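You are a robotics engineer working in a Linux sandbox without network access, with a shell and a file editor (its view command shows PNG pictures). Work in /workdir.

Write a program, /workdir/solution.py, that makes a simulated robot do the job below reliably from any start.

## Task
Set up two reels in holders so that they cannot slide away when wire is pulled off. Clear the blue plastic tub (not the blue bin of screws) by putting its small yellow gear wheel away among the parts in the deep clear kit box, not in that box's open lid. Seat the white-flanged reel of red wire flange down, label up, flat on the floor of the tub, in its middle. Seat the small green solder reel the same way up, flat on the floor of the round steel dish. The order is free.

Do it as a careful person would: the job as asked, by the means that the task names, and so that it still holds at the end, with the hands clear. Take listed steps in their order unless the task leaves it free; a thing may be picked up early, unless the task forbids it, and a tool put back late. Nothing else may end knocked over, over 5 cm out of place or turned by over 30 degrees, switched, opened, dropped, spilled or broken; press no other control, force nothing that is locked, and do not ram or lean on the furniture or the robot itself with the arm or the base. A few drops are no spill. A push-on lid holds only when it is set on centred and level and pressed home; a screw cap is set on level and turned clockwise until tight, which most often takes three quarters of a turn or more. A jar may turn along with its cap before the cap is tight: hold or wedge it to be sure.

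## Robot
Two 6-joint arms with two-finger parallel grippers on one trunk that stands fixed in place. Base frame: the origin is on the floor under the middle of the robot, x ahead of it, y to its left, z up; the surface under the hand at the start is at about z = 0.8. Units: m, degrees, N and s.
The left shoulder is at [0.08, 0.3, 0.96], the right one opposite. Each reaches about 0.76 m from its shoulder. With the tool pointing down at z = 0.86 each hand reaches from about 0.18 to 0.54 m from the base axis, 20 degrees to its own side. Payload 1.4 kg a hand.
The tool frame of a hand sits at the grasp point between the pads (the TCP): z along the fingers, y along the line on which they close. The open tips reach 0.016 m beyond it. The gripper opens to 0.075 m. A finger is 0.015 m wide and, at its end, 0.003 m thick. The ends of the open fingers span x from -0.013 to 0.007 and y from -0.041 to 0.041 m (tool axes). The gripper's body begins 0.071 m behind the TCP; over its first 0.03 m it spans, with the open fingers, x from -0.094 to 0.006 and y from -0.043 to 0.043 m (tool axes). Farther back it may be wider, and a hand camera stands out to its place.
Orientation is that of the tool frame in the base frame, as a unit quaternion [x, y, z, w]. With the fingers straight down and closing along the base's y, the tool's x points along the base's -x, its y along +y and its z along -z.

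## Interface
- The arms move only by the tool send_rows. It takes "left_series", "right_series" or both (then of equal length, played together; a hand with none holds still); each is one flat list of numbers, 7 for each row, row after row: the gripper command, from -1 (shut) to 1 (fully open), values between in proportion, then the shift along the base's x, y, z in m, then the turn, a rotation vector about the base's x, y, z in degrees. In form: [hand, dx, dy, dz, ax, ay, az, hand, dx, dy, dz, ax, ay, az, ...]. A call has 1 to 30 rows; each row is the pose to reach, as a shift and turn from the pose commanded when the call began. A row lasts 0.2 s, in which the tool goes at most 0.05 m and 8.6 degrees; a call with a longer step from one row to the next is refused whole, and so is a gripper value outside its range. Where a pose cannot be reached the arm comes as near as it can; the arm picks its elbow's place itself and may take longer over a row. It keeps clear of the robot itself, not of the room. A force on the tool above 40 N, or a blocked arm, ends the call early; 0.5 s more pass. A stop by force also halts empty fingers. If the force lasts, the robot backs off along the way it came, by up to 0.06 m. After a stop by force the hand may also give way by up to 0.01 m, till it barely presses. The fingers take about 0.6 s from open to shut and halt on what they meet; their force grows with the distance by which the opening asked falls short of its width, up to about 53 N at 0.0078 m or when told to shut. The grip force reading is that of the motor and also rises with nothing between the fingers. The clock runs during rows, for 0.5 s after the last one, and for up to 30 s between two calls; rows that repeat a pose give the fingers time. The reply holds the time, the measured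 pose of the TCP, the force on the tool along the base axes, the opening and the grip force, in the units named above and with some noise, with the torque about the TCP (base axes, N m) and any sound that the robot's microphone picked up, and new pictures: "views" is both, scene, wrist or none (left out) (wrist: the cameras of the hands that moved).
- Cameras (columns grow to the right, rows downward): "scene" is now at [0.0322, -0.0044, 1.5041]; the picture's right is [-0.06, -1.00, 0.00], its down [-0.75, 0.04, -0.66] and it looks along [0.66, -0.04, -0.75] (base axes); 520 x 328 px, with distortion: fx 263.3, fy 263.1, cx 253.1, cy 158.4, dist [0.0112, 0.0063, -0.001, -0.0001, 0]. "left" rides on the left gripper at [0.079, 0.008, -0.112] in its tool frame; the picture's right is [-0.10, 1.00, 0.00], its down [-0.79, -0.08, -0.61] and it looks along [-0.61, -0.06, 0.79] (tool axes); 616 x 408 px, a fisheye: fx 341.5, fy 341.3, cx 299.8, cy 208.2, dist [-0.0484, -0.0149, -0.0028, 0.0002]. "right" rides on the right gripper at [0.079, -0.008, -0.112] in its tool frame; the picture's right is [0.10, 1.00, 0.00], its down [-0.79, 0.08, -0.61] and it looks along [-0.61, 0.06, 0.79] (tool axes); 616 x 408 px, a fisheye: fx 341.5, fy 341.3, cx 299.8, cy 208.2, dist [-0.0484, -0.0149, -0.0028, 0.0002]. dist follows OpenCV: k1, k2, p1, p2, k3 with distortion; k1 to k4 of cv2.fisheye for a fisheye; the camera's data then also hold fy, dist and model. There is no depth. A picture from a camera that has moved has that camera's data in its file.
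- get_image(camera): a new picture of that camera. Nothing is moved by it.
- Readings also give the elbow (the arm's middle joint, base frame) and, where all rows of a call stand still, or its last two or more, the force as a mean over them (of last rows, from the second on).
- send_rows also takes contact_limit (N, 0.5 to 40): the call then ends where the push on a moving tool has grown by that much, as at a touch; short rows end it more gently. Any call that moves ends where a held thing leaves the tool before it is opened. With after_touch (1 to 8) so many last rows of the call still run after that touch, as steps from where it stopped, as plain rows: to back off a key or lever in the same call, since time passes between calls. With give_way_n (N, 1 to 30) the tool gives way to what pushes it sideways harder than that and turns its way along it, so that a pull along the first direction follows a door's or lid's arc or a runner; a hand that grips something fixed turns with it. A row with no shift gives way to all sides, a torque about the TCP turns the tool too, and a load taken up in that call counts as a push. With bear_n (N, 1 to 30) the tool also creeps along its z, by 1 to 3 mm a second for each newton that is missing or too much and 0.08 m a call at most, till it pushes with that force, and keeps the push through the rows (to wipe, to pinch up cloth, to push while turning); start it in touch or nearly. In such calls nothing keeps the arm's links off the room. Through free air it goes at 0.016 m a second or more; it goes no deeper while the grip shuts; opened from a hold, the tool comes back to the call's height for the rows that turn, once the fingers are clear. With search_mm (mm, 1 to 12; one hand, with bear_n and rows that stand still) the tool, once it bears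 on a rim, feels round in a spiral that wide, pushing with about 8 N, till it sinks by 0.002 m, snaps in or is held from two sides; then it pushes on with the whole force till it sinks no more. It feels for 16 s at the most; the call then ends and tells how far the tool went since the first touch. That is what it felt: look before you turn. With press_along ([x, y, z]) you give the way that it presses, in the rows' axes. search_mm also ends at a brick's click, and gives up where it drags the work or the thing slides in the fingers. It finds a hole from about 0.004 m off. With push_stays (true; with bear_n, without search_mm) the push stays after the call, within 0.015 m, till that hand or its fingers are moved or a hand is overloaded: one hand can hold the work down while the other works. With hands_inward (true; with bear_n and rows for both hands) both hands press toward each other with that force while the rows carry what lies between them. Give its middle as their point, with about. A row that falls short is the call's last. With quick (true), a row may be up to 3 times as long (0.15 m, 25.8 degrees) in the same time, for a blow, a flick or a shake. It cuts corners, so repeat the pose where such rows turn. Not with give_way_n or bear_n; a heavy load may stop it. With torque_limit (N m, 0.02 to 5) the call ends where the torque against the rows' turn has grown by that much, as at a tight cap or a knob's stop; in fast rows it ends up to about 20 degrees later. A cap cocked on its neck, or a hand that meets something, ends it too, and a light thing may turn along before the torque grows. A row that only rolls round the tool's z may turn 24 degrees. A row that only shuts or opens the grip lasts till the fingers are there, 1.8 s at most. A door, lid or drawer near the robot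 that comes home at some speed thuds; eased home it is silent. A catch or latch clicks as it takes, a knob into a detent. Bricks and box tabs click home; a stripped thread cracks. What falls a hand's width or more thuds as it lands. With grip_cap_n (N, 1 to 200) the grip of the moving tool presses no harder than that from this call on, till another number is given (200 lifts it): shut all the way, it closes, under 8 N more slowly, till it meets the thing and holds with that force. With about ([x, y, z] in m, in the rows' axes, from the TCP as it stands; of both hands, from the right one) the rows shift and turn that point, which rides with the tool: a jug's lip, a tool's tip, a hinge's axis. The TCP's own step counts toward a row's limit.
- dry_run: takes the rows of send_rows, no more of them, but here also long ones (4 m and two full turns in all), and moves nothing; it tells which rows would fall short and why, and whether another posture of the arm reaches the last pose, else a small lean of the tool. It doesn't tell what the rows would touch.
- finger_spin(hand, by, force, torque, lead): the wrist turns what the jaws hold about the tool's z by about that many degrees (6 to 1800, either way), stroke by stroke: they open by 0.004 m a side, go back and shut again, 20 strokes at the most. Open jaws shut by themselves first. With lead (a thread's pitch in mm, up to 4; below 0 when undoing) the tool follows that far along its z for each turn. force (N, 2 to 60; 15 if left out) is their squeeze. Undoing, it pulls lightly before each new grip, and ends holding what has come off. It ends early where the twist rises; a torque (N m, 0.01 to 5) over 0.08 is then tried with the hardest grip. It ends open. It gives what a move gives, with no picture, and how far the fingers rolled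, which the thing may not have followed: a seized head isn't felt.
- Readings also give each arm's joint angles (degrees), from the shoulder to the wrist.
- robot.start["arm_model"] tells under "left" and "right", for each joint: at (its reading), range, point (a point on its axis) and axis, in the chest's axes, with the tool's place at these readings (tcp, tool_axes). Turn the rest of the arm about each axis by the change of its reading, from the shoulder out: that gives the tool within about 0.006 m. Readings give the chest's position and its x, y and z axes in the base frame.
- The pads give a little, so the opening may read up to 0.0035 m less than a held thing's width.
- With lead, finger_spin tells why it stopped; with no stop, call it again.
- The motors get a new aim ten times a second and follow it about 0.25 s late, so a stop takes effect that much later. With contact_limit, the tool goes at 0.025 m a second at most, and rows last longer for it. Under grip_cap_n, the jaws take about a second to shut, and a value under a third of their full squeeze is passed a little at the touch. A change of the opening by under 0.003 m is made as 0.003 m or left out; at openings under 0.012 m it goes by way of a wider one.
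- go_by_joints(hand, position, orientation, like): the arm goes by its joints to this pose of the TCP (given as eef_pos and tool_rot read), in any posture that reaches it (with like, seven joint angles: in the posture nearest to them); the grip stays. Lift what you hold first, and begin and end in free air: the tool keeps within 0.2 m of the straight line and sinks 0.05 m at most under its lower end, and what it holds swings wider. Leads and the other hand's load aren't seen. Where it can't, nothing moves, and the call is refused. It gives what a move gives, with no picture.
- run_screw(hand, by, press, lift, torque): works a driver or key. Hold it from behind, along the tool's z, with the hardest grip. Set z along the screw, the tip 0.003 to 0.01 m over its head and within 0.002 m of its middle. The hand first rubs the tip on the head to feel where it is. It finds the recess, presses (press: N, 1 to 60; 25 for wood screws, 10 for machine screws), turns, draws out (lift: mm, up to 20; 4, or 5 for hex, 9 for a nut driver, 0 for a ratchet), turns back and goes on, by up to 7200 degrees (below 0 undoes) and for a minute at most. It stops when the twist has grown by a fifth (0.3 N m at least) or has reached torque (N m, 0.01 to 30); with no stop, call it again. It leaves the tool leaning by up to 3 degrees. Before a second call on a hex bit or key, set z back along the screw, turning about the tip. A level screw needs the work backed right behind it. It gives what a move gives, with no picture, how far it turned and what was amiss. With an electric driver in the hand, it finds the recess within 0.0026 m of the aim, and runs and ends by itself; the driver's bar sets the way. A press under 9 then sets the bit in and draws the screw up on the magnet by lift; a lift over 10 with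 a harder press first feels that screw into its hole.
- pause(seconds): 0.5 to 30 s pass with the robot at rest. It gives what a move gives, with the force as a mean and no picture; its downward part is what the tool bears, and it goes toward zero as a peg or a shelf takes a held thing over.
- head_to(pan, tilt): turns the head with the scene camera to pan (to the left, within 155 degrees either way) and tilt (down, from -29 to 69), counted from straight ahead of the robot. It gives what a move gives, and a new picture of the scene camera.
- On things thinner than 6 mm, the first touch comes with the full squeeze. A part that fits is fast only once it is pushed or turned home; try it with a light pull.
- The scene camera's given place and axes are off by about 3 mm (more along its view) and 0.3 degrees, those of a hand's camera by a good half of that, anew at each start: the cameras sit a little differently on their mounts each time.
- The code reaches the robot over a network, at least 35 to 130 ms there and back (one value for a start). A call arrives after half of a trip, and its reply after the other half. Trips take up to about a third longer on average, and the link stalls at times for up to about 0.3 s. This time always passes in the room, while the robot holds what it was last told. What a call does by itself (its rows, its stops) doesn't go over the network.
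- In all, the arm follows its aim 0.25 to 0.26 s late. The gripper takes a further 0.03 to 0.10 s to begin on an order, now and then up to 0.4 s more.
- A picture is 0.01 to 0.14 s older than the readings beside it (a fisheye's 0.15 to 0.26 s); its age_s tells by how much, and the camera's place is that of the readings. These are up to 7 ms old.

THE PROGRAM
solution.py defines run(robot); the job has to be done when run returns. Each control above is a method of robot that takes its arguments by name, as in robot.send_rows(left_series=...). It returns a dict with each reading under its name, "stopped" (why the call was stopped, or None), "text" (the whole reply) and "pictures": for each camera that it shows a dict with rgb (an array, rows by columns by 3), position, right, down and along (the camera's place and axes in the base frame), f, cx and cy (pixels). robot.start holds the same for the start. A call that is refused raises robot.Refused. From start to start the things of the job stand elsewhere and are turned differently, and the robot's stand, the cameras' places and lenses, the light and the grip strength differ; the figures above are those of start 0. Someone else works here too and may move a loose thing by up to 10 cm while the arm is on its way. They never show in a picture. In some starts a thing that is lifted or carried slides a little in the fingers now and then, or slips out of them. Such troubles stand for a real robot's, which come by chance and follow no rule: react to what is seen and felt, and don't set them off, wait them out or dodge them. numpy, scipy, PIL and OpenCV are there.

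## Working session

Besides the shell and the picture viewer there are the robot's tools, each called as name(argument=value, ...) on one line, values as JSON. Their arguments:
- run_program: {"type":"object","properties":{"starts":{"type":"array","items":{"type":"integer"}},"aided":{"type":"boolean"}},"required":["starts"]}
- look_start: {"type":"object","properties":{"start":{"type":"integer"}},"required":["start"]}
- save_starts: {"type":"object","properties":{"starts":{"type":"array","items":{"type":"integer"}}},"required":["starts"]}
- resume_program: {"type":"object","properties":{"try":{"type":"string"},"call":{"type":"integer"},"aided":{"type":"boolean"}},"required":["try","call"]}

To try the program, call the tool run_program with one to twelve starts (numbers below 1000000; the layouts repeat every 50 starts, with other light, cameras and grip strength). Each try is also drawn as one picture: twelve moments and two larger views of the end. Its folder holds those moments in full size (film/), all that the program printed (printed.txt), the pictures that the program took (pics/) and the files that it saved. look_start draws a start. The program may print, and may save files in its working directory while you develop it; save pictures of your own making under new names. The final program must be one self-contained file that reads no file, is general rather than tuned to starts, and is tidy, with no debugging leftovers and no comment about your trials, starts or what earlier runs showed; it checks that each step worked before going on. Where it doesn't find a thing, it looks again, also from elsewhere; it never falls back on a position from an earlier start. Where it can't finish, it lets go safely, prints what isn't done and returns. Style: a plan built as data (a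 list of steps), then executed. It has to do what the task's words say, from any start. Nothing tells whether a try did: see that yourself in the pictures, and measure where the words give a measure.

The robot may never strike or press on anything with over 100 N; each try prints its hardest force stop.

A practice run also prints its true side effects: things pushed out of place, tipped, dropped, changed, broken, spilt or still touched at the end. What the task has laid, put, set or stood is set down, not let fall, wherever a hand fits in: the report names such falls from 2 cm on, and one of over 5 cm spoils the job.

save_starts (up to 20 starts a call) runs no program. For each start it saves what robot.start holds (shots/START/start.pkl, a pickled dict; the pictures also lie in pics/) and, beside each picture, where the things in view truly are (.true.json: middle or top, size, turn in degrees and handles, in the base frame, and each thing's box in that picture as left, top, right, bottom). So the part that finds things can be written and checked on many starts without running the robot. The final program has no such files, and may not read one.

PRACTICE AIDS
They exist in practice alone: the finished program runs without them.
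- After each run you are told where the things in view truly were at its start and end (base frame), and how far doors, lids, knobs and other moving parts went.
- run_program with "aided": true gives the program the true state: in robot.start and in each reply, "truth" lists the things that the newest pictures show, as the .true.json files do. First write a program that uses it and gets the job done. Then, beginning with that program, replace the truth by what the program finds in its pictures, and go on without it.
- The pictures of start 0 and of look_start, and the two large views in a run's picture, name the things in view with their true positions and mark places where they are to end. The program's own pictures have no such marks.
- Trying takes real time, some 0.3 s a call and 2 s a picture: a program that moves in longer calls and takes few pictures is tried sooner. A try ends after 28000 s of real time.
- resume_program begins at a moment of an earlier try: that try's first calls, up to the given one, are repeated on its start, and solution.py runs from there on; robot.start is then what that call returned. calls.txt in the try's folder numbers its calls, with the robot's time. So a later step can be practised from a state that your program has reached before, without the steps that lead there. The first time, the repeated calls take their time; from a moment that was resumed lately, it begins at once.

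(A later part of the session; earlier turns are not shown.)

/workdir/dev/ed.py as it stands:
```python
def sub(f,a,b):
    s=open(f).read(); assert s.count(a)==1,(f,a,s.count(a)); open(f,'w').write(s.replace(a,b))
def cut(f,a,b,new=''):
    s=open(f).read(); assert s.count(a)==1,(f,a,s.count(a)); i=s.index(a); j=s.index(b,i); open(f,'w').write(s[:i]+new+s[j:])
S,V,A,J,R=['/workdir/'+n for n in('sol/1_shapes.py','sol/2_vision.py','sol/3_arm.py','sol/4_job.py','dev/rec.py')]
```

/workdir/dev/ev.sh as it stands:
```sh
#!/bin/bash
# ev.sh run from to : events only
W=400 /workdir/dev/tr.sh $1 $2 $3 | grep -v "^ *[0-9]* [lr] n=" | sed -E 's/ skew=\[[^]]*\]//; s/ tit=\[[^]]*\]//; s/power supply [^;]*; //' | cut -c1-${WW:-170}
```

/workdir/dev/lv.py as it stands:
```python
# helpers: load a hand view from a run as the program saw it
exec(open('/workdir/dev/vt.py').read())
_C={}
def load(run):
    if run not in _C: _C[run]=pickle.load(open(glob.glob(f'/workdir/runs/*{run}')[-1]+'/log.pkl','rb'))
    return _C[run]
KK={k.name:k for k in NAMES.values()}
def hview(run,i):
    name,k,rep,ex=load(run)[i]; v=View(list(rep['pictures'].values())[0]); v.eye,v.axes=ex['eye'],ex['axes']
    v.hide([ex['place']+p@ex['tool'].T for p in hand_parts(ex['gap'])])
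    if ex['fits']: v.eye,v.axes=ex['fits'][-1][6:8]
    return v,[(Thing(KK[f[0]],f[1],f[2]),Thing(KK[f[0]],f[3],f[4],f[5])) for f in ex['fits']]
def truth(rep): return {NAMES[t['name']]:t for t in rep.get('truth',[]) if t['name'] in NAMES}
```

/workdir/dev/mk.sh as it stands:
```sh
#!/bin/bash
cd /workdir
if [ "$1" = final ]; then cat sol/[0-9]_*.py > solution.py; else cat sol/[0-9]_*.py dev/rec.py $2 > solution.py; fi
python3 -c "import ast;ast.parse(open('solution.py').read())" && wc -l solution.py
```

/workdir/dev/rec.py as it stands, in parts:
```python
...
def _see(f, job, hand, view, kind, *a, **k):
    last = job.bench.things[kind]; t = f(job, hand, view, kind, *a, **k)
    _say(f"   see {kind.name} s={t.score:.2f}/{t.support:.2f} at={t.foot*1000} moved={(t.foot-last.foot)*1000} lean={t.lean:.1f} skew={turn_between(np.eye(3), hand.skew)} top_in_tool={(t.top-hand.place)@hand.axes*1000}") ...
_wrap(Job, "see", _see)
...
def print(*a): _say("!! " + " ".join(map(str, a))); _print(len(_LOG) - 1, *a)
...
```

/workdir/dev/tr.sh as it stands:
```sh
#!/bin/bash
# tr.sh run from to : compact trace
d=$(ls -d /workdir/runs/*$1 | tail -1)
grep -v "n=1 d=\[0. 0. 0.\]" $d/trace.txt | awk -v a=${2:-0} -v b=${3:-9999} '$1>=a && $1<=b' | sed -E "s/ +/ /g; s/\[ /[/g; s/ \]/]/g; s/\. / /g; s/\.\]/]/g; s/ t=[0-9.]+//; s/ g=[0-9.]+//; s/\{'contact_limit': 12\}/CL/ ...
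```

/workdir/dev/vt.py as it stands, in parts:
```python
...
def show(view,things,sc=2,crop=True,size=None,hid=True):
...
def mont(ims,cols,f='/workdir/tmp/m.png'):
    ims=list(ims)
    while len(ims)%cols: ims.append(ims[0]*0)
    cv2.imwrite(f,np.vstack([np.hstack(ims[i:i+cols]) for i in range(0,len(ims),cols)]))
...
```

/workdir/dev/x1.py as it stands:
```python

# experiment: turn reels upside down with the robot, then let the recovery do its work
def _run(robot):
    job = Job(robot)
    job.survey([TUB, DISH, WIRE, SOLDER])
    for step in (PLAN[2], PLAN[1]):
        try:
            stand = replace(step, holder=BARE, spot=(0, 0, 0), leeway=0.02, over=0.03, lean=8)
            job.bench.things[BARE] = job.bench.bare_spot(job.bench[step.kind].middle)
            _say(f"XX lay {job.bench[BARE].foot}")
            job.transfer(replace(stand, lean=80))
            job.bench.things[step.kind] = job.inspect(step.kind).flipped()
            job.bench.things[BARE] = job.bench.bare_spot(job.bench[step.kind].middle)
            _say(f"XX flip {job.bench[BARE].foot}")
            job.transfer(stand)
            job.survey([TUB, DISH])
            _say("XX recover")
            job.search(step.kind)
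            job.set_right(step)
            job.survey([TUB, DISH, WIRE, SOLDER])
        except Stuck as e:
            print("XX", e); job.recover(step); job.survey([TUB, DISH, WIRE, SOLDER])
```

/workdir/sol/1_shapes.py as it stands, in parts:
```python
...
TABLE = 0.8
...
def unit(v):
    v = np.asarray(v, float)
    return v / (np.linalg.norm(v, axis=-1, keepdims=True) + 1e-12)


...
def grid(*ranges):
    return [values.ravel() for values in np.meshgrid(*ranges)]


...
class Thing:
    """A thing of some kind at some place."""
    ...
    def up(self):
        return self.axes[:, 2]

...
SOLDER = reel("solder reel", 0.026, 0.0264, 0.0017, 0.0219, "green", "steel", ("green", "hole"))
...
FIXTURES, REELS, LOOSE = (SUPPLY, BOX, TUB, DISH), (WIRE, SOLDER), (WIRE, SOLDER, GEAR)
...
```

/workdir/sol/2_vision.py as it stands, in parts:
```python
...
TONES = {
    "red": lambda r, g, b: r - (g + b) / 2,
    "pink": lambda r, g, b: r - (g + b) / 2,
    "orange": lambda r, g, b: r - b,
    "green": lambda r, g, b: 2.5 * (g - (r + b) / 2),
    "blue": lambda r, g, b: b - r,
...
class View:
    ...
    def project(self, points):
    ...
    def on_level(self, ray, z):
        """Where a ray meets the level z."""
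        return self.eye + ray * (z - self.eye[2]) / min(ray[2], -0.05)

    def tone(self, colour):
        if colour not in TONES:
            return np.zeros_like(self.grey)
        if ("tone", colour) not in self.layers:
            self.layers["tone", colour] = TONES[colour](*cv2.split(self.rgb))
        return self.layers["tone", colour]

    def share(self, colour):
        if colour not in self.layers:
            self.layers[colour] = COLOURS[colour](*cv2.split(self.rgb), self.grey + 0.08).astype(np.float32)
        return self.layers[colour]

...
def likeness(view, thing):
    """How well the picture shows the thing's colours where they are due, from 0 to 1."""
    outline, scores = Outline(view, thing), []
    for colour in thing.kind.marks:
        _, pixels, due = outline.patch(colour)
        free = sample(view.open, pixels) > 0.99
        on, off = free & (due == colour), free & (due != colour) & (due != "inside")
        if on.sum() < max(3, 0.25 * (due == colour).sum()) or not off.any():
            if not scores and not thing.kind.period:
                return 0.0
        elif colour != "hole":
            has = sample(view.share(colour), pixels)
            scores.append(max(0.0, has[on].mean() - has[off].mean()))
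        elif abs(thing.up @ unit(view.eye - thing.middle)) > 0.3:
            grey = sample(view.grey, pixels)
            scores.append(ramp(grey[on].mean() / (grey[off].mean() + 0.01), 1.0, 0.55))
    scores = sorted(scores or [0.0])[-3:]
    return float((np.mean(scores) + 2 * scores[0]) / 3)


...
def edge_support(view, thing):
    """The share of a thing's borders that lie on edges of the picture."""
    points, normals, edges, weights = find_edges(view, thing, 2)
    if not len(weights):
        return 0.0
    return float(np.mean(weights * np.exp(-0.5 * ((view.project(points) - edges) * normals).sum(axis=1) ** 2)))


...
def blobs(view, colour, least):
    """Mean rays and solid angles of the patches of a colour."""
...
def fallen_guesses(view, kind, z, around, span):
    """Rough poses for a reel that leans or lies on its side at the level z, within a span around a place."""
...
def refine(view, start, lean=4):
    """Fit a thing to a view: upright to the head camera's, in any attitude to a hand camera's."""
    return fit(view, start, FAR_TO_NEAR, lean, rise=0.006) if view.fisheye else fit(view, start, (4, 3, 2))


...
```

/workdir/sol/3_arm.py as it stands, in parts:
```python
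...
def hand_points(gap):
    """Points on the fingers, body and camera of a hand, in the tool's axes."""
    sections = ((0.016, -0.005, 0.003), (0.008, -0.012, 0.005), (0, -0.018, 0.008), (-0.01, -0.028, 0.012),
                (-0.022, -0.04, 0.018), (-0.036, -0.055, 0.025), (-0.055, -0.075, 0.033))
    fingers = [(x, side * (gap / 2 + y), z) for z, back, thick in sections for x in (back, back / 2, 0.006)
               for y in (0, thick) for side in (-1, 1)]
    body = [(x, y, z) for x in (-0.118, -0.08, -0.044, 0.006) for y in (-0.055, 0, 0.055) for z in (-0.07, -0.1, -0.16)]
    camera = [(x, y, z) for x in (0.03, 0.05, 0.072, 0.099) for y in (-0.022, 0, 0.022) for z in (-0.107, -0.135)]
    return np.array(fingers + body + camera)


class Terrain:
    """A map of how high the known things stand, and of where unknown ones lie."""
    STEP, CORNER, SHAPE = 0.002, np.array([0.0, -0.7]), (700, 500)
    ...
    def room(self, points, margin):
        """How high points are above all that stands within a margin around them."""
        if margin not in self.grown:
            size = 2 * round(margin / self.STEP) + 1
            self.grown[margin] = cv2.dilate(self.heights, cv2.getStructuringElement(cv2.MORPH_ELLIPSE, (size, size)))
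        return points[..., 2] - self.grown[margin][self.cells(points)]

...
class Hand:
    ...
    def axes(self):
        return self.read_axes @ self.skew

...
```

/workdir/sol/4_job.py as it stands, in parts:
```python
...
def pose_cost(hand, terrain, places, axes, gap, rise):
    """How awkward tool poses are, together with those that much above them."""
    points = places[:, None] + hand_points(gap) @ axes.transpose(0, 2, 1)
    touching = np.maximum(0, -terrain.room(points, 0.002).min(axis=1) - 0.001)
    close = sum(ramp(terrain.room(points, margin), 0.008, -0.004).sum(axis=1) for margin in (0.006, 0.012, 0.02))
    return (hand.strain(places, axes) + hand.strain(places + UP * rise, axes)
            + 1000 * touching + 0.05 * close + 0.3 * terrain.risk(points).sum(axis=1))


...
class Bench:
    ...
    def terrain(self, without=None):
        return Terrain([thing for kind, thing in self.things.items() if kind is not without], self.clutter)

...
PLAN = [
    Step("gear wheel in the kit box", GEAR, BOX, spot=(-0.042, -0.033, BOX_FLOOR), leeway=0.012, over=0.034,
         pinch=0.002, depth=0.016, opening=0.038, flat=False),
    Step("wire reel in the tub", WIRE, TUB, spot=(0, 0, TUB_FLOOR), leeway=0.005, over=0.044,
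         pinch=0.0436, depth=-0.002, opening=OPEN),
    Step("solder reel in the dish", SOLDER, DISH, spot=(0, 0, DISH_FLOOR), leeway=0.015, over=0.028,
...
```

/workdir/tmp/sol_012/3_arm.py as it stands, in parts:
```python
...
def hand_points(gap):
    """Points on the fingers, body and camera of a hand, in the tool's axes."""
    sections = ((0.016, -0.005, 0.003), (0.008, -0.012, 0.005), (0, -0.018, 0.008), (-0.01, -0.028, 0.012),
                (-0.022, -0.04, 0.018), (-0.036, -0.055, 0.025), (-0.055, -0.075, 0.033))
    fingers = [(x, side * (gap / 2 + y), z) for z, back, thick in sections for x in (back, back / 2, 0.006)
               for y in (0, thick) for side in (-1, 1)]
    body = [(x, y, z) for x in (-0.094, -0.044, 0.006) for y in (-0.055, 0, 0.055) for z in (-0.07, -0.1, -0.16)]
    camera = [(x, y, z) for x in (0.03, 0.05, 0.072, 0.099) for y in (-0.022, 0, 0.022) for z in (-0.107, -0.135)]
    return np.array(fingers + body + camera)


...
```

```bash
cd /workdir && dev/ev.sh 015_start5 30 185 | cut -c1-130; cat > tmp/a.py <<'E'
exec(open('/workdir/dev/lv.py').read())
L=load(sys.argv[1])
for i,(n,k,r,ex) in enumerate(L):
    if n=='get_image' and int(sys.argv[2])<=i<=int(sys.argv[3]):
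        t=truth(r); print(i,[(k.name[:4],t[k]['centre']) for k in REELS if k in t])
E
cp tmp/a.py dev/tt.py; python3 dev/tt.py 015_start5 45 185
```

```text
 39 held s=0.89 top=[-2.8 -0.3 3.9] up=[-46 -0.4 -34.2] foot=[493.9 255 863] lean=85.3
 39 best_release left cost=1.5 head=-100 tilt=27 roll=179
 39 == put
 43 held s=0.90 top=[-2.9 -0.5 3.8] up=[-46 -0.4 -34.1] foot=[486.8 257.2 850.1] lean=80.1
 50 held s=0.84 top=[-2.6 -0.4 4.4] up=[-45.9 -0.4 -34.2] foot=[488.4 257 835.6] lean=79.7
 53 held s=0.84 top=[-2.9 -0.6 3.8] up=[-45.9 -0.5 -34.2] foot=[488.4 255.6 824.2] lean=80.6
 53 == let_go
 62 == inspect
 62 == peek
 70 !! XX the solder reel doesn't show in the right hand's camera
 84 SURVEY kit box [712.6 -43.6 800] 0.70; tub [479.1 -36.8 800] 0.88; dish [449 135 800] 0.80; wire reel [358.3 -174.4 800] 0.75;
 84 XX lay [0.5 -0.2 0.8]
 84 == approach
 84 best_grasp left cost=22.0 head=12 tilt=35 roll=180
 84 best_grasp right cost=4.3 head=23 tilt=40 roll=0
 87 see wire reel s=0.94/0.69 at=[362.8 -168.1 795.3] moved=[4.5 6.3 -4.7]
 87 best_grasp right cost=4.3 head=24 tilt=40 roll=0
 87 == straddle
 97 see wire reel s=0.96/0.57 at=[364 -168.4 795.7] moved=[1.3 -0.3 0.4]
103 see wire reel s=0.93/0.63 at=[364.2 -167.8 795.8] moved=[0.2 0.6 0.1]
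103 == pick
110 held s=0.93 top=[-3.1 0.3 -2.5] up=[-37.1 0.4 -43.6] foot=[361.5 -169.3 805.9] lean=0.7
110 == carry
110 best_release right cost=2.7 head=-74 tilt=40 roll=-178
119 held s=0.97 top=[-2.6 0.3 -2.1] up=[-37 0.6 -43.7] foot=[501.7 -206.4 871.2] lean=75.9
119 best_release right cost=2.8 head=-73 tilt=40 roll=-178
119 == put
125 held s=0.94 top=[-2.4 0.6 -2.2] up=[-37 0.6 -43.8] foot=[494.6 -212.1 858] lean=80.3
130 held s=0.89 top=[-2.4 0.4 -2.2] up=[-37 0.6 -43.8] foot=[496.7 -210.7 844] lean=80.0
133 held s=0.90 top=[-2.4 0.5 -2.3] up=[-36.9 0.6 -43.8] foot=[497 -210.2 842.5] lean=79.9
133 == let_go
142 == inspect
142 == peek
152 see wire reel s=0.98/0.71 at=[499.8 -200.9 824.2] moved=[2.8 9.3 -18.4] lean=86.7
154 INSPECT mid=[494.9 -179 825.5] up=[21.9 -97.4 -5.7]
154 XX flip [0.4 -0.2 0.8]
154 == approach
154 best_grasp left cost=26.1 head=-65 tilt=43 roll=17
154 best_grasp right cost=7.3 head=-68 tilt=27 roll=-169
160 see wire reel s=0.96/0.51 at=[495.1 -204.1 836.7] moved=[-4.7 -3.3 12.6] lean=84.6
160 best_grasp right cost=5.4 head=-74 tilt=40 roll=-177
160 == straddle
171 see wire reel s=0.96/0.53 at=[495.7 -205.6 836.6] moved=[0.6 -1.5 -0.1] lean=90.3
182 see wire reel s=0.96/0.48 at=[496.4 -207.1 836.4] moved=[0.6 -1.5 -0.2] lean=92.1
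182 !! XX the fingers don't go down around the wire reel
50 [('wire', [0.36, -0.168, 0.822]), ('sold', [0.491, 0.28, 0.84])]
53 [('wire', [0.36, -0.168, 0.822]), ('sold', [0.49, 0.278, 0.828])]
70 [('wire', [0.36, -0.168, 0.822]), ('sold', [0.492, 0.292, 0.826])]
87 [('wire', [0.36, -0.168, 0.822]), ('sold', [0.492, 0.292, 0.826])]
97 [('wire', [0.36, -0.168, 0.822]), ('sold', [0.492, 0.292, 0.826])]
103 [('wire', [0.36, -0.168, 0.822]), ('sold', [0.492, 0.292, 0.826])]
110 [('wire', [0.357, -0.171, 0.832]), ('sold', [0.492, 0.292, 0.826])]
119 [('wire', [0.494, -0.185, 0.874]), ('sold', [0.492, 0.292, 0.826])]
125 [('wire', [0.486, -0.191, 0.858]), ('sold', [0.492, 0.292, 0.826])]
130 [('wire', [0.488, -0.19, 0.845]), ('sold', [0.492, 0.292, 0.826])]
133 [('wire', [0.488, -0.19, 0.844]), ('sold', [0.492, 0.292, 0.826])]
152 [('wire', [0.487, -0.184, 0.834]), ('sold', [0.492, 0.292, 0.826])]
154 [('wire', [0.487, -0.184, 0.834]), ('sold', [0.492, 0.292, 0.826])]
160 [('wire', [0.487, -0.184, 0.834]), ('sold', [0.492, 0.292, 0.826])]
171 [('wire', [0.487, -0.184, 0.834]), ('sold', [0.492, 0.292, 0.826])]
182 [('wire', [0.487, -0.184, 0.834]), ('sold', [0.492, 0.292, 0.826])]
```

```bash
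cd /workdir && W=170 dev/tr.sh 015_start5 62 70;  W=170 dev/tr.sh 015_start5 171 182; python3 dev/v.py 015_start5 3 0.8 70 152 154 160 171 182
```

```text
 62 l n=1 d=[-0.2 -0.1 8.3] w=[-0.1 0.2 0] err=[-1.2 -0.8 0.3] at=[493.2 280.1 870.5] F=[-4.3 -1.2 -2.5] gap=64.3 
 62 == inspect
 62 == peek
 63 l n=1 d=[0 0 6] w=[0 0 0] err=[1 0.4 0.2] at=[494.2 280.5 876.7] F=[3.4 0.9 -2] gap=64.3 
 64 l n=1 d=[-0.6 -0.2 10] w=[0 0 0] err=[-0.1 0 0.3] at=[493.5 280.3 887] F=[0.3 0.6 -2.8] gap=64.3 
 65 l n=1 d=[-0.2 -0.1 10] w=[0 0 0] err=[-0.1 0.2 -0.3] at=[493.2 280.4 896.7] F=[0.4 -0.2 -1.9] gap=64.3 
 66 l n=16 d=[-233.3 139.7 123.4] w=[30 -24.5 -58.5] err=[4.6 -1.3 8] at=[264.5 418.8 1028.1] F=[2.4 -0.7 1.4] gap=64.3 
 67 r n=30 d=[196.8 644.8 -119.1] w=[-32.5 -53.2 133] err=[1.7 -2.4 12] at=[460.8 222.4 912] F=[-0.4 -1.5 0.3] gap=75.1 
 68 r n=2 d=[0 0 -27] w=[0 0 0] err=[0 1.6 4] at=[460.8 224 889] F=[4.5 6.1 0.5] gap=75.1 
 70 !! XX the solder reel doesn't show in the right hand's camera
171 see wire reel s=0.96/0.53 at=[495.7 -205.6 836.6] moved=[0.6 -1.5 -0.1] lean=90.3 skew=[-0.4 -0.7 0.3] tit=[-24.8 0.1 24.1]
172 r n=1 d=[0.2 -0.1 -6] w=[0.2 0 0] err=[1.5 1.5 5] at=[485.6 -164.5 869.8] F=[5.7 4.9 -0.5] gap=75.1 
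173 r n=1 d=[-0.8 -0.9 -6] w=[-0.3 0.6 -0] err=[0.8 0.2 4.7] at=[485.6 -165.2 868.5] F=[-2.3 -2.9 0] gap=75.1 
174 r n=1 d=[-0.8 -0.5 -6] w=[-0.2 0.5 0] err=[-0 0.3 2.1] at=[484.8 -165.4 864.6] F=[-5.7 -4.4 0.2] gap=75.1 
175 r n=1 d=[-0.2 -0.4 -6] w=[-0.3 0.2 0.1] err=[1.2 1.8 2.3] at=[485.8 -164 860.9] F=[0.9 1.2 2.2] gap=75.1 
176 r n=1 d=[-0.7 -1.3 -6] w=[-0.4 0.4 -0.2] err=[-1.3 -0.8 -1.5] at=[483.8 -166.1 853.4] F=[-1.5 -1.8 0.1] gap=75.1 
177 r n=1 d=[0.8 -0.1 -10] w=[0 -0.2 -0.1] err=[0.1 1 7] at=[484.7 -165.2 850.4] F=[-2.7 -2.4 4.5] gap=75.1 
178 r n=1 d=[0.1 -0.6 -6] w=[-0.1 -0 -0.1] err=[0.6 -0 5.2] at=[485.4 -165.8 849.6] F=[-1 0.1 6.2] gap=75.1 
179 r n=1 d=[-0.3 -0.2 -6] w=[-0.1 0.1 -0.1] err=[0.6 0.9 5.7] at=[485.7 -165.1 849.3] F=[0.9 0.8 6.5] gap=75.1 
180 r n=1 d=[-0.3 0.1 8] w=[0 0 0] err=[0.1 -0.4 -7.4] at=[485.5 -165.4 849.9] F=[3.4 1.7 6.7] gap=75.1 
182 see wire reel s=0.96/0.48 at=[496.4 -207.1 836.4] moved=[0.6 -1.5 -0.2] lean=92.1 skew=[-0.4 -0.7 0.3] tit=[-11 0.6 10.4]
182 !! XX the fingers don't go down around the wire reel
```

View /workdir/tmp/m.png

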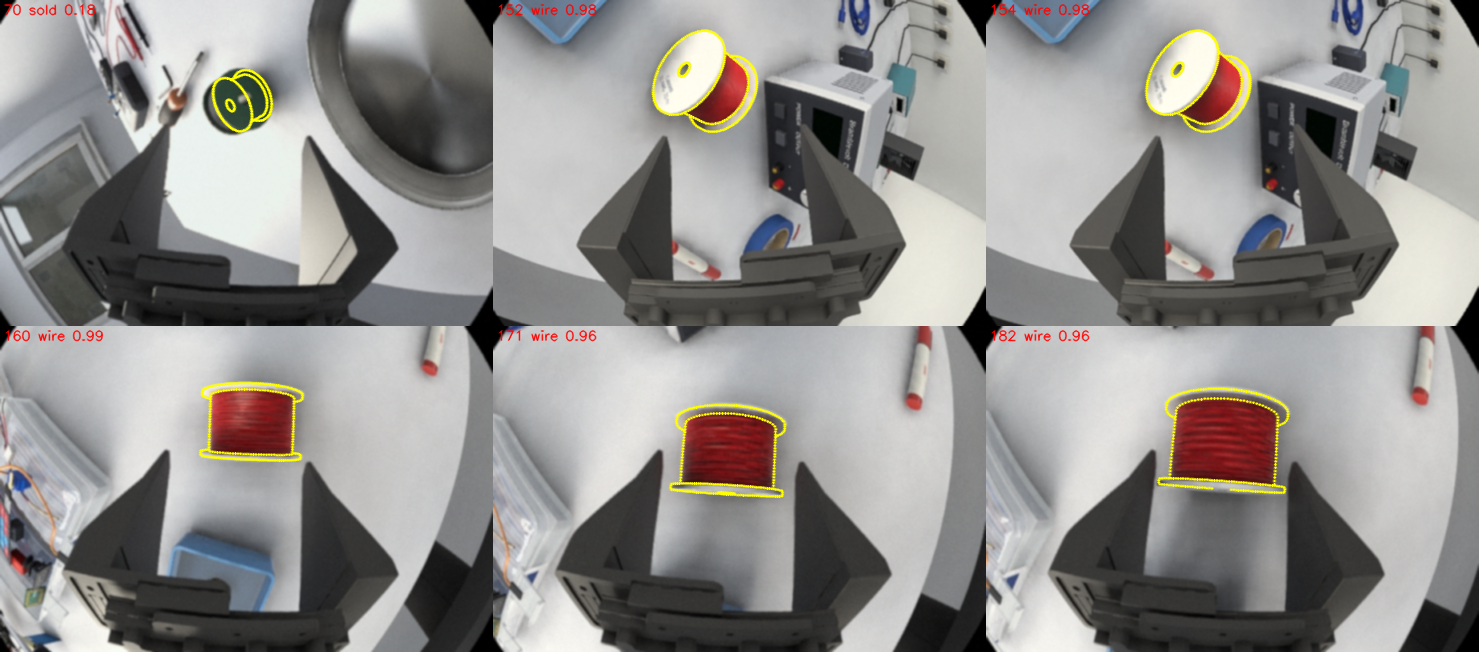

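```bash
cd /workdir && cat > tmp/a.py <<'E'
exec(open('/workdir/dev/lv.py').read())
v,f=hview('015_start5',70)
print(len(f)); 
for s,t in f[:3]: print(s.middle*1000,s.up*100,'->',t.middle*1000,t.up*100,round(t.score,2),round(edge_support(v,t),2))
print([(v.on_level(r,.813)*1000,a) for r,a in blobs(v,'green',100)])
g=fallen_guesses(v,SOLDER,TABLE,(0.49,0.28),0.14)
r=sorted([(refine(v,s,10),s) for s in g],key=lambda t:-t[0].support)
for t,s in r[:6]: print(f'    s={t.score:.2f}/{t.support:.2f}',t.middle*1000,t.up*100,round(s.score,2),s.up*100)
c=v.project(np.array([.492,.292,.826]))[0]
ims=[show(v,[],3,size=(300,300)) ]
ims=[show(v,[r[0][0]],3,size=(330,330)),show(v,[f[0][0]],3,size=(330,330))]
for l in (v.tone('green')*1000+50, v.share('green')*255):
    ims.append(cv2.cvtColor(cv2.resize(cv2.getRectSubPix(np.clip(l,0,255).astype(np.uint8),(110,110),tuple(map(float,c))),None,fx=3,fy=3),cv2.COLOR_GRAY2BGR))
mont(ims,4)
E
python3 tmp/a.py
```

```text
10
[497.3 303.6 813.2] [  0.   0. 100.] -> [498.3 313.7 811.6] [ 0.9 -5.8 99.8] 0.18 0.28
[490.6 268.4 826.3] [16.7 97.2 16.4] -> [493.7 282.4 823.1] [16.  97.5 15.4] 0.15 0.2
[497.5 298.9 826. ] [25.9 96.6  0. ] -> [496.4 299.1 825.1] [17.5 98.2 -7.5] 0.15 0.35
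[(array([498.3, 310.6, 813. ]), np.int32(4250))]
    s=0.15/0.41 [497.9 302.8 816.7] [-28.5 -82.9  48.2] 0.74 [-35.5 -85.7  37.5]
    s=0.15/0.36 [496.2 299.6 824.6] [13.5 98.7 -8.2] 0.82 [  0. 100.   0.]
    s=0.15/0.35 [496.4 299.1 825.1] [17.5 98.2 -7.5] 0.83 [25.9 96.6  0. ]
    s=0.14/0.34 [496.6 298.7 825.4] [21.2 97.5 -7.3] 0.77 [50.  86.6  0. ]
    s=0.14/0.33 [495.1 293.5 817.8] [ -4.9 -49.6  86.7] 0.75 [ -0.  -37.5  92.7]
    s=0.14/0.31 [495.3 292.  818.5] [ -6.8 -47.4  87.8] 0.72 [-26.5 -26.5  92.7]
```

View /workdir/tmp/m.png

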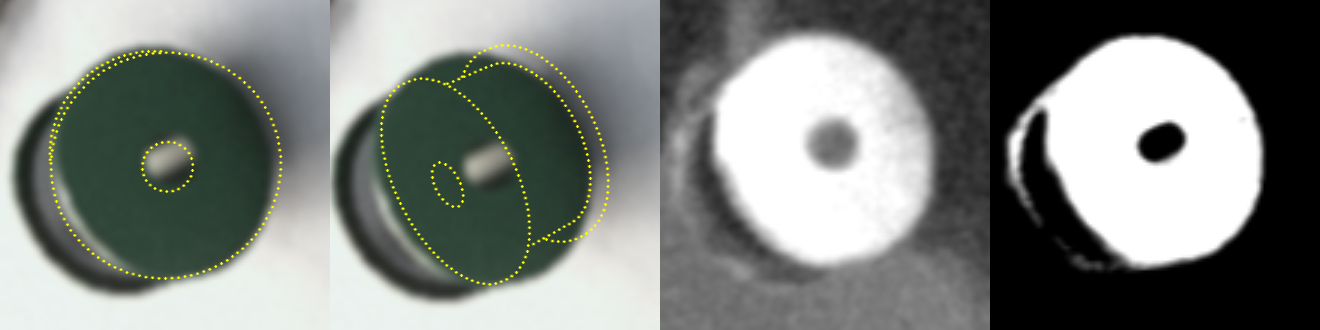

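```bash
cd /workdir && cat > tmp/e.py <<'E'
exec(open('dev/ed.py').read())
sub(V,"        elif abs(thing.up @ unit(view.eye - thing.middle)) > 0.3:\n","        elif abs(thing.up[2]) > 0.7:      # light falls into the bore of a reel on its side\n")
E
python3 tmp/e.py; cat > tmp/a.py <<'E'
exec(open('/workdir/dev/lv.py').read())
base=TONES['green']
res={}
for run in ['011_start1','011_start2','011_start9','012_start4','012_start5','012_start6','012_start7','012_start10','012_start11','012_start12','013_start4','015_start5']:
    L=load(run)
    for i,(n,k,r,ex) in enumerate(L):
        if n!='get_image': continue
        fs=[f for f in ex['fits'] if f[0]=='solder reel']
        if not fs: continue
        f=max(fs,key=lambda f:f[5])
        if f[5]<.5: continue
        out=[]
        for kk in (0,.15,.3):
            TONES['green']=lambda r,g,b:base(r,g,b)-kk*(r+g+b)/3
            v,_=hview(run,i); v.eye,v.axes=f[6:8]
            t=refine(v,Thing(SOLDER,f[3]+[.002,-.002,0],f[4])); out.append(t)
        res[run,i]=out
    del _C[run]
for j in (0,1,2):
    d=np.array([np.r_[(o[j].top-o[0].top)*1000,np.degrees(np.arccos(min(1,o[j].up@o[0].up))),o[j].support*100] for o in res.values() if o[0].lean<10])
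    print(j,len(d),'mean',d.mean(0),'sd',d.std(0),'min sup',np.sort(d[:,4])[:6])
    print('   lying',np.array([o[j].support*100 for o in res.values() if o[0].lean>10]))
for kk in (0,.15,.3):
    TONES['green']=lambda r,g,b:base(r,g,b)-kk*(r+g+b)/3
    for run,i,z,ar in [('015_start5',70,TABLE,(.49,.28))]+[('012_start4',i,TABLE+.014,(.39,.07)) for i in (190,219,227,230)]:
        v,_=hview(run,i)
        r=sorted([refine(v,s,10) for s in fallen_guesses(v,SOLDER,z,ar,.14)],key=lambda t:-t.score*(t.support+.05))
        w=[t for t in r if abs(t.up@r[0].up)<.95][:1]
        print(kk,i,*[f'| s={t.score:.2f}/{t.support:.2f} {t.middle*1000} {t.up*100}' for t in r[:1]+w])
E
python3 tmp/a.py
```

```text
0 101 mean [ 0.   0.   0.   0.  70.8] sd [ 0.   0.   0.   0.  11.4] min sup [50.3 51.  52.6 53.2 53.5 53.6]
   lying [56.1 53.6 52.2 60.7 63.4 62.  61.4]
1 101 mean [-0.3  0.   0.2  0.2 74.3] sd [0.3 0.1 0.2 0.1 8.8] min sup [58.8 59.5 59.8 61.2 62.  62.2]
   lying [63.1 59.7 54.4 61.9 61.6 61.8 61.1]
2 101 mean [-0.5  0.1  0.5  0.4 72.6] sd [0.7 0.4 1.  0.5 8.7] min sup [50.1 53.  53.8 57.  60.2 60.3]
   lying [63.2 62.7 56.8 59.6 59.8 59.2 59.7]
0 70 | s=0.90/0.41 [497.9 302.8 816.7] [-28.5 -82.9  48.2] | s=0.87/0.36 [496.2 299.6 824.6] [13.5 98.7 -8.2]
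0 190 | s=0.64/0.57 [373.9  81.4 840.3] [-91.1  41.    3.6] | s=0.48/0.19 [363.9  85.5 853.2] [-78.5  52.1  33.5]
0 219 | s=0.78/0.49 [382.3  69.2 838.9] [ 85.9 -48.   17.7] | s=0.14/0.08 [357.7  82.8 837.6] [-6.2 99.  12.5]
0 227 | s=0.68/0.49 [375.3  82.4 839.1] [-91.4  40.6   1.6] | s=0.53/0.23 [352.3  93.1 838.1] [ 40.2 -14.8  90.3]
0 230 | s=0.77/0.46 [377.8  81.  836.1] [-91.2  41.   -0.2] | s=0.68/0.26 [372.2  84.6 841.7] [-85.3   6.3  51.8]
0.15 70 | s=0.86/0.61 [495.9 296.6 826.5] [13.7 99.   1.9] | s=0.81/0.35 [496.3 293.9 827.8] [-22.2 -89.8  38. ]
0.15 190 | s=0.64/0.67 [373.8  81.2 839.8] [-91.   41.3   3.9] | s=0.46/0.23 [368.2  86.2 843.2] [-74.9  39.   53.5]
0.15 219 | s=0.71/0.55 [383.6  72.2 835.4] [-87.2  47.7 -10.4] | s=0.12/0.27 [363.   64.2 851.6] [-93.5  24.2  25.9]
0.15 227 | s=0.68/0.64 [374.9  82.5 839.2] [-91.1  41.1   3.2] | s=0.53/0.24 [352.5  92.3 837.2] [42.5 -9.  90.1]
0.15 230 | s=0.75/0.62 [377.3  81.2 836.1] [-91.6  40.1   1.1] | s=0.70/0.37 [372.3  83.7 839.7] [-74.8   1.   66.4]
0.3 70 | s=0.87/0.72 [495.9 296.1 826.7] [14.2 99.   2.2] | s=0.80/0.53 [495.  291.1 830.8] [ -8.5 -94.9  30.2]
0.3 190 | s=0.53/0.39 [363.1  89.2 860.1] [-83.8  45.2  30.7] | s=0.42/0.24 [369.   86.5 840.2] [-80.6  19.6  55.9]
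0.3 219 | s=0.20/0.17 [375.8  75.6 834.4] [  0.3 -36.5  93.1] | s=0.15/0.16 [387.8  69.1 845.6] [-95.1   2.7  30.7]
0.3 227 | s=0.68/0.68 [374.8  82.4 839. ] [-91.1  41.1   3.8] | s=0.54/0.24 [353.   91.9 836.1] [41.7 -9.4 90.4]
0.3 230 | s=0.76/0.67 [377.4  81.1 835.8] [-91.7  39.9   1.8] | s=0.70/0.39 [372.4  83.6 839.6] [-75.1   0.2  66. ]
```

```bash
cd /workdir && cat > tmp/e.py <<'E'
exec(open('dev/ed.py').read())
sub(V,'2.5 * (g - (r + b) / 2),','2.5 * (g - (r + b) / 2) - (r + g + b) / 20,')
sub(A,'''    body = [(x, y, z) for x in (-0.118, -0.08, -0.044, 0.006) for y in (-0.055, 0, 0.055) for z in (-0.07, -0.1, -0.16)]
''','''    body = [(x, y, z) for x in (-0.094, -0.044, 0.006) for y in (-0.055, 0, 0.055) for z in (-0.07, -0.1, -0.16)]
''')
sub(A,'''    return np.array(fingers + body + camera)
''','''    return np.array(fingers + body + camera)


BACK = np.c_[tuple(grid([-0.118, -0.1], np.linspace(-0.055, 0.055, 6), [-0.07, -0.09]))]     # of the gripper's body
''')
sub(J,'''    touching = np.maximum(0, -terrain.room(points, 0.002).min(axis=1) - 0.001)
''','''    back = terrain.room(places[:, None] + BACK @ axes.transpose(0, 2, 1), 0.012)
    touching = np.maximum(0, -np.c_[terrain.room(points, 0.002), back].min(axis=1) - 0.001)
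''')
E
python3 tmp/e.py; python3 dev/t_turn.py | tail -6;  dev/mk.sh dev dev/x1.py
```

```text
solder reel (0.375, 0.077, 0.814) 0:l68/60 30:l17/60 60:l7/45 90:l6/-35 120:l4/-30 150:l2/-30 180:l5/-30 210:l7/-35 240:l8/50 270:l24/60 300:r8/55 330:r12/50 None:l5/40
solder reel (0.33, 0.2, 0.8) 0:l13/60 30:l5/55 60:l5/50 90:l6/50 120:l4/-35 150:l2/-35 180:l2/-35 210:l5/-35 240:l6/50 270:l6/60 300:l7/60 330:l20/60 None:l3/40
solder reel (0.52, 0.2, 0.8) 0:r99/-60 30:l99/-60 60:l10/60 90:l6/50 120:l4/-35 150:l2/-35 180:l2/-35 210:l5/-45 240:l7/-45 270:l18/60 300:r29/60 330:r94/-55 None:l3/40
wire reel (0.38, -0.14, 0.8) 0:r74/60 30:l13/60 60:l12/60 90:r8/60 120:r6/55 150:r6/-35 180:r3/-35 210:r1/-30 240:r3/-35 270:r7/-35 300:r8/50 330:r7/60 None:r3/35
wire reel (0.36, -0.3, 0.8) 0:r44/60 30:r23/60 60:r6/60 90:r5/45 120:r6/45 150:r3/-35 180:r1/-30 210:r3/-35 240:r6/45 270:r5/45 300:r6/55 330:r13/60 None:r3/35
wire reel (0.48, -0.13, 0.804) 0:r99/-60 30:l52/60 60:l36/60 90:r35/60 120:r21/55 150:r15/-35 180:r6/-40 210:r10/-30 240:r15/-30 270:r22/-25 300:r22/60 330:r49/60 None:r5/35
1589 solution.py
```

run_program(starts=[5], aided=true)

```text
start 5: the program ran to its end; ended at 357 s after 325 calls; force stops 0; side effects: none; picture: runs/016_start5/film.png
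truly, at the start (base frame, m): gear wheel middle [0.48, -0.03, 0.809], turned -180.0 degrees; deep kit box middle [0.714, -0.035, 0.827], turned 157.0 degrees; wire reel middle [0.36, -0.168, 0.822], turned 171.0 degrees; plastic cell tub middle [0.48, -0.03, 0.818], turned -180.0 degrees; solder reel middle [0.407, 0.341, 0.813], turned -22.0 degrees; dish top [0.448, 0.143, 0.814], turned 120.0 degrees; marker pen middle [0.33, -0.36, 0.809], turned -100.0 degrees; output button middle [0.521, -0.329, 0.829], slid to -0.0 (shut 0.0, open 0.003); supply power button middle [0.54, -0.296, 0.829], slid to -0.0 (shut 0.0, open 0.003); steel parts dish middle [0.448, 0.143, 0.815], turned 120.0 degrees; bench power supply middle [0.561, -0.37, 0.864], turned -120.0 degrees; masking tape middle [0.4, -0.52, 0.812], turned -180.0 degrees; cross screwdriver middle [0.558, 0.435, 0.815], turned -87.0 degrees; hex key middle [0.607, 0.505, 0.802], turned -100.0 degrees; propeller nut middle [0.701, 0.19, 0.879], turned -180.0 degrees; anticlockwise propeller middle [0.692, 0.203, 0.873], turned -180.0 degrees
truly, at the end (base frame, m): gear wheel middle [0.48, -0.03, 0.809], turned -180.0 degrees; deep kit box middle [0.714, -0.035, 0.827], turned 157.0 degrees; wire reel middle [0.36, -0.168, 0.822], turned 171.0 degrees; plastic cell tub middle [0.48, -0.03, 0.818], turned -180.0 degrees; solder reel middle [0.357, 0.26, 0.813], turned -62.0 degrees; dish top [0.448, 0.143, 0.814], turned 120.0 degrees; marker pen middle [0.33, -0.36, 0.809], turned -100.0 degrees; voltage knob middle [0.483, -0.377, 0.884], turned to 0.0 degrees (shut 0.0, open 270.0); masking tape middle [0.4, -0.52, 0.812], turned -180.0 degrees; bench power supply middle [0.561, -0.37, 0.864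], turned -120.0 degrees; wire offcut middle [0.382, -0.665, 0.802], turned -80.0 degrees; supply power button middle [0.54, -0.296, 0.829], slid to -0.0 (shut 0.0, open 0.003); cross screwdriver middle [0.558, 0.435, 0.815], turned -87.0 degrees; steel parts dish middle [0.448, 0.143, 0.815], turned 120.0 degrees; hex key middle [0.607, 0.505, 0.802], turned -100.0 degrees; glass fuse middle [0.596, 0.6, 0.802], turned -90.0 degrees
truly, parts that move: output button slides from 0 (shut) to 3 (open) mm: -0 at the start, -0 to -0 on the way, -0 at the end; supply power button slides from 0 (shut) to 3 (open) mm: -0 at the start, -0 to -0 on the way, -0 at the end; deep kit box catch turns from 0 (shut) to 90 (open) degrees: 90 at the start, 90 to 90 on the way, 90 at the end; voltage knob turns from 0 (shut) to 270 (open) degrees: 0 at the start, 0 to 0 on the way, 0 at the end; drone motor turns from 0 (shut) to 360 (open) degrees: -0 at the start, -0 to -0 on the way, -0 at the end; drone motor turns from 0 (shut) to 360 (open) degrees: -0 at the start, -0 to -0 on the way, -0 at the end; drone motor turns from 0 (shut) to 360 (open) degrees: 0 at the start, 0 to 0 on the way, 0 at the end; deep kit box catch turns from 0 (shut) to 90 (open) degrees: 90 at the start, 90 to 90 on the way, 90 at the end
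312 XX the wire reel doesn't show in the right hand's camera
```

```bash
cd /workdir && dev/ev.sh 016_start5 60 315 | grep -E "XX|INSPECT|best_grasp|!!|SURVEY|see|let_go" | cut -c1-120; python3 dev/tt.py 016_start5 300 315
```

```text
 75 see solder reel s=0.87/0.57 at=[487 285.8 825.6] moved=[-3 29.3 1.6] lean=89.0
 77 INSPECT mid=[489.3 298.8 825.8] up=[17.5 98.4 1.8]
 77 XX flip [0.4 0.3 0.8]
 77 best_grasp left cost=6.6 head=79 tilt=51 roll=-2
 77 best_grasp right cost=89.7 head=21 tilt=77 roll=99
 88 see solder reel s=0.95/0.69 at=[486.5 312.9 824.2] moved=[-5.2 1.1 -1.9] lean=93.7
 88 best_grasp left cost=7.3 head=82 tilt=49 roll=4
 96 see solder reel s=0.92/0.67 at=[487.2 311.9 824.5] moved=[0.7 -1 0.3] lean=91.9
102 see solder reel s=0.79/0.44 at=[488 309.3 825] moved=[0.8 -2.6 0.5] lean=92.1
131 == let_go
142 SURVEY kit box [712.8 -43.7 800] 0.68; tub [479 -37.3 800] 0.88; dish [449 135 800] 0.82; wire reel [358.3 -174.4 80
142 XX recover
148 see solder reel s=0.97/0.81 at=[365.3 268 805.1] moved=[2 -6.2 3.3]
150 INSPECT mid=[365.3 268 818.3] up=[-0 -0 -100]
150 best_grasp left cost=151.9 head=174 tilt=5 roll=180
150 best_grasp right cost=269.1 head=7 tilt=60 roll=180
150 best_grasp left cost=28.6 head=-6 tilt=55 roll=0
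150 best_grasp right cost=164.0 head=27 tilt=30 roll=180
150 best_grasp left cost=3.8 head=-6 tilt=40 roll=0
150 best_grasp right cost=232.4 head=72 tilt=20 roll=180
150 best_grasp left cost=3.8 head=-6 tilt=40 roll=0
150 best_grasp right cost=232.4 head=72 tilt=20 roll=180
154 see solder reel s=0.94/0.89 at=[370.4 271.9 789.8] moved=[5.1 3.8 -15.3]
154 best_grasp left cost=6.2 head=-5 tilt=40 roll=0
164 see solder reel s=0.96/0.78 at=[368.8 272.7 790.8] moved=[-1.6 0.8 1]
170 see solder reel s=0.88/0.69 at=[368.4 272.3 791.1] moved=[-0.4 -0.3 0.3]
198 == let_go
215 see solder reel s=0.72/0.48 at=[463.8 297 828.4] moved=[-8 11.4 -0.9] lean=87.5
217 INSPECT mid=[465 310.1 829] up=[-9.1 -99.5 -4.4]
217 best_grasp left cost=7.5 head=87 tilt=43 roll=2
217 best_grasp right cost=89.8 head=30 tilt=85 roll=97
217 best_grasp left cost=8.3 head=87 tilt=43 roll=2
217 best_grasp right cost=36.7 head=56 tilt=64 roll=-48
217 best_grasp left cost=6.6 head=-95 tilt=38 roll=-180
217 best_grasp right cost=2065.3 head=-50 tilt=91 roll=95
217 best_grasp left cost=7.5 head=87 tilt=43 roll=2
217 best_grasp right cost=89.8 head=30 tilt=85 roll=97
228 see solder reel s=0.78/0.68 at=[459.1 326.8 824.5] moved=[-7.1 3.6 -5.1] lean=91.8
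228 best_grasp left cost=6.9 head=83 tilt=47 roll=-1
237 see solder reel s=0.75/0.66 at=[461.3 324.1 823.3] moved=[2.2 -2.7 -1.1] lean=92.0
241 see solder reel s=0.74/0.64 at=[461.5 324.2 823.9] moved=[0.2 0.1 0.6] lean=93.7
247 see solder reel s=0.77/0.64 at=[462.8 322.2 824.4] moved=[1.3 -1.9 0.5] lean=92.9
277 == let_go
290 see solder reel s=0.82/0.85 at=[354.1 256 804.4] moved=[-4.9 -0.6 -6.8]
292 INSPECT mid=[354.1 256 817.6] up=[0 0 100]
295 SURVEY kit box [712.7 -43.7 800] 0.69; tub [479 -37.1 800] 0.88; dish [449 135 800] 0.82; wire reel [358.3 -174.3 80
295 XX lay [0.5 -0.2 0.8]
295 best_grasp left cost=24.5 head=-123 tilt=30 roll=-180
295 best_grasp right cost=4.7 head=23 tilt=50 roll=0
298 see wire reel s=0.92/0.74 at=[363.8 -168.1 795.2] moved=[5.5 6.2 -4.8]
298 best_grasp right cost=4.8 head=23 tilt=50 roll=0
306 see wire reel s=0.92/0.64 at=[364.5 -167.2 795.7] moved=[0.7 0.9 0.5]
312 !! XX the wire reel doesn't show in the right hand's camera
306 [('wire', [0.36, -0.168, 0.822]), ('sold', [0.357, 0.26, 0.813])]
312 [('wire', [0.36, -0.168, 0.822]), ('sold', [0.357, 0.26, 0.813])]
```

```bash
cd /workdir && python3 dev/v.py 016_start5 3 0.8 306 312 102; cat > tmp/a.py <<'E'
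exec(open('/workdir/dev/lv.py').read())
for i in (306,312):
    v,f=hview('016_start5',i)
    for s,t in f[:4]: print(i,s.middle*1000,s.up*100,'->',t.middle*1000,t.up*100,round(t.score,2),round(edge_support(v,t),2))
E
python3 tmp/a.py
```

```text
306 [ 357.  -173.7  822.5] [  0.   0. 100.] -> [ 364.2 -167.4  818.2] [  0.5   0.4 100. ] 0.92 0.63
306 [ 363.8 -168.1  817.7] [  0.   0. 100.] -> [ 364.3 -167.4  818.2] [  0.5   0.5 100. ] 0.92 0.64
312 [ 351.6 -175.1  822.5] [  0.   0. 100.] -> [ 363.9 -166.9  818.4] [ -0.1   0.6 100. ] 0.15 0.52
312 [ 364.5 -167.2  818.2] [  0.   0. 100.] -> [ 364.  -166.8  818.4] [ -0.    0.6 100. ] 0.15 0.52
312 [ 247.  -227.7  840.7] [ 61.2 -35.4  70.7] -> [ 247.  -227.7  840.7] [ 61.2 -35.4  70.7] 0.0 0.0
312 [ 263.8 -226.1  835. ] [70.7 70.7  0. ] -> [ 263.8 -226.1  835. ] [70.7 70.7  0. ] 0.0 0.07
```

View /workdir/tmp/m.png

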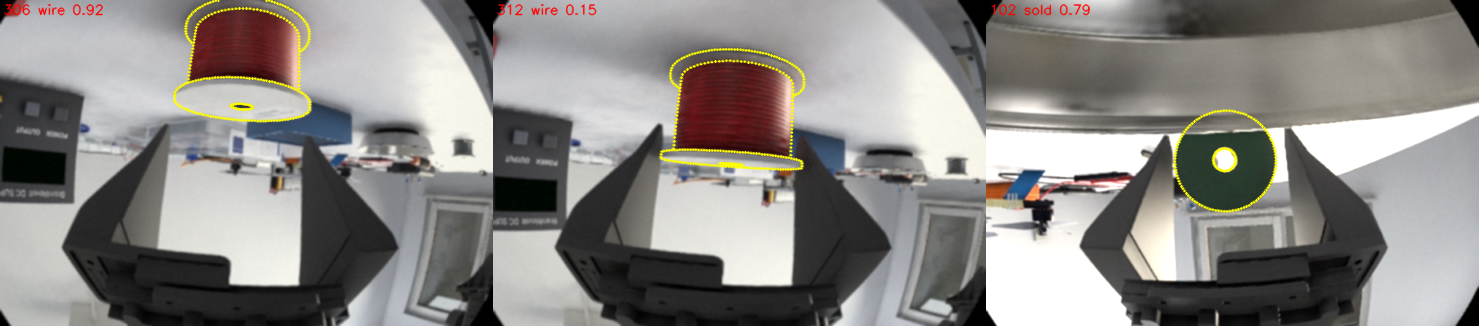

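```bash
cd /workdir && cat > tmp/e.py <<'E'
exec(open('dev/ed.py').read())
sub(V,"        elif abs(thing.up[2]) > 0.7:      # light falls into the bore of a reel on its side\n","        elif thing.lean < 45 and thing.up @ unit(view.eye - thing.top) > 0.2:    # else the bore is lit or unseen\n")
sub('dev/x1.py',"(PLAN[2], PLAN[1])","(PLAN[1], PLAN[2])")
E
python3 tmp/e.py; dev/mk.sh dev dev/x1.py
```

```text
1589 solution.py
```

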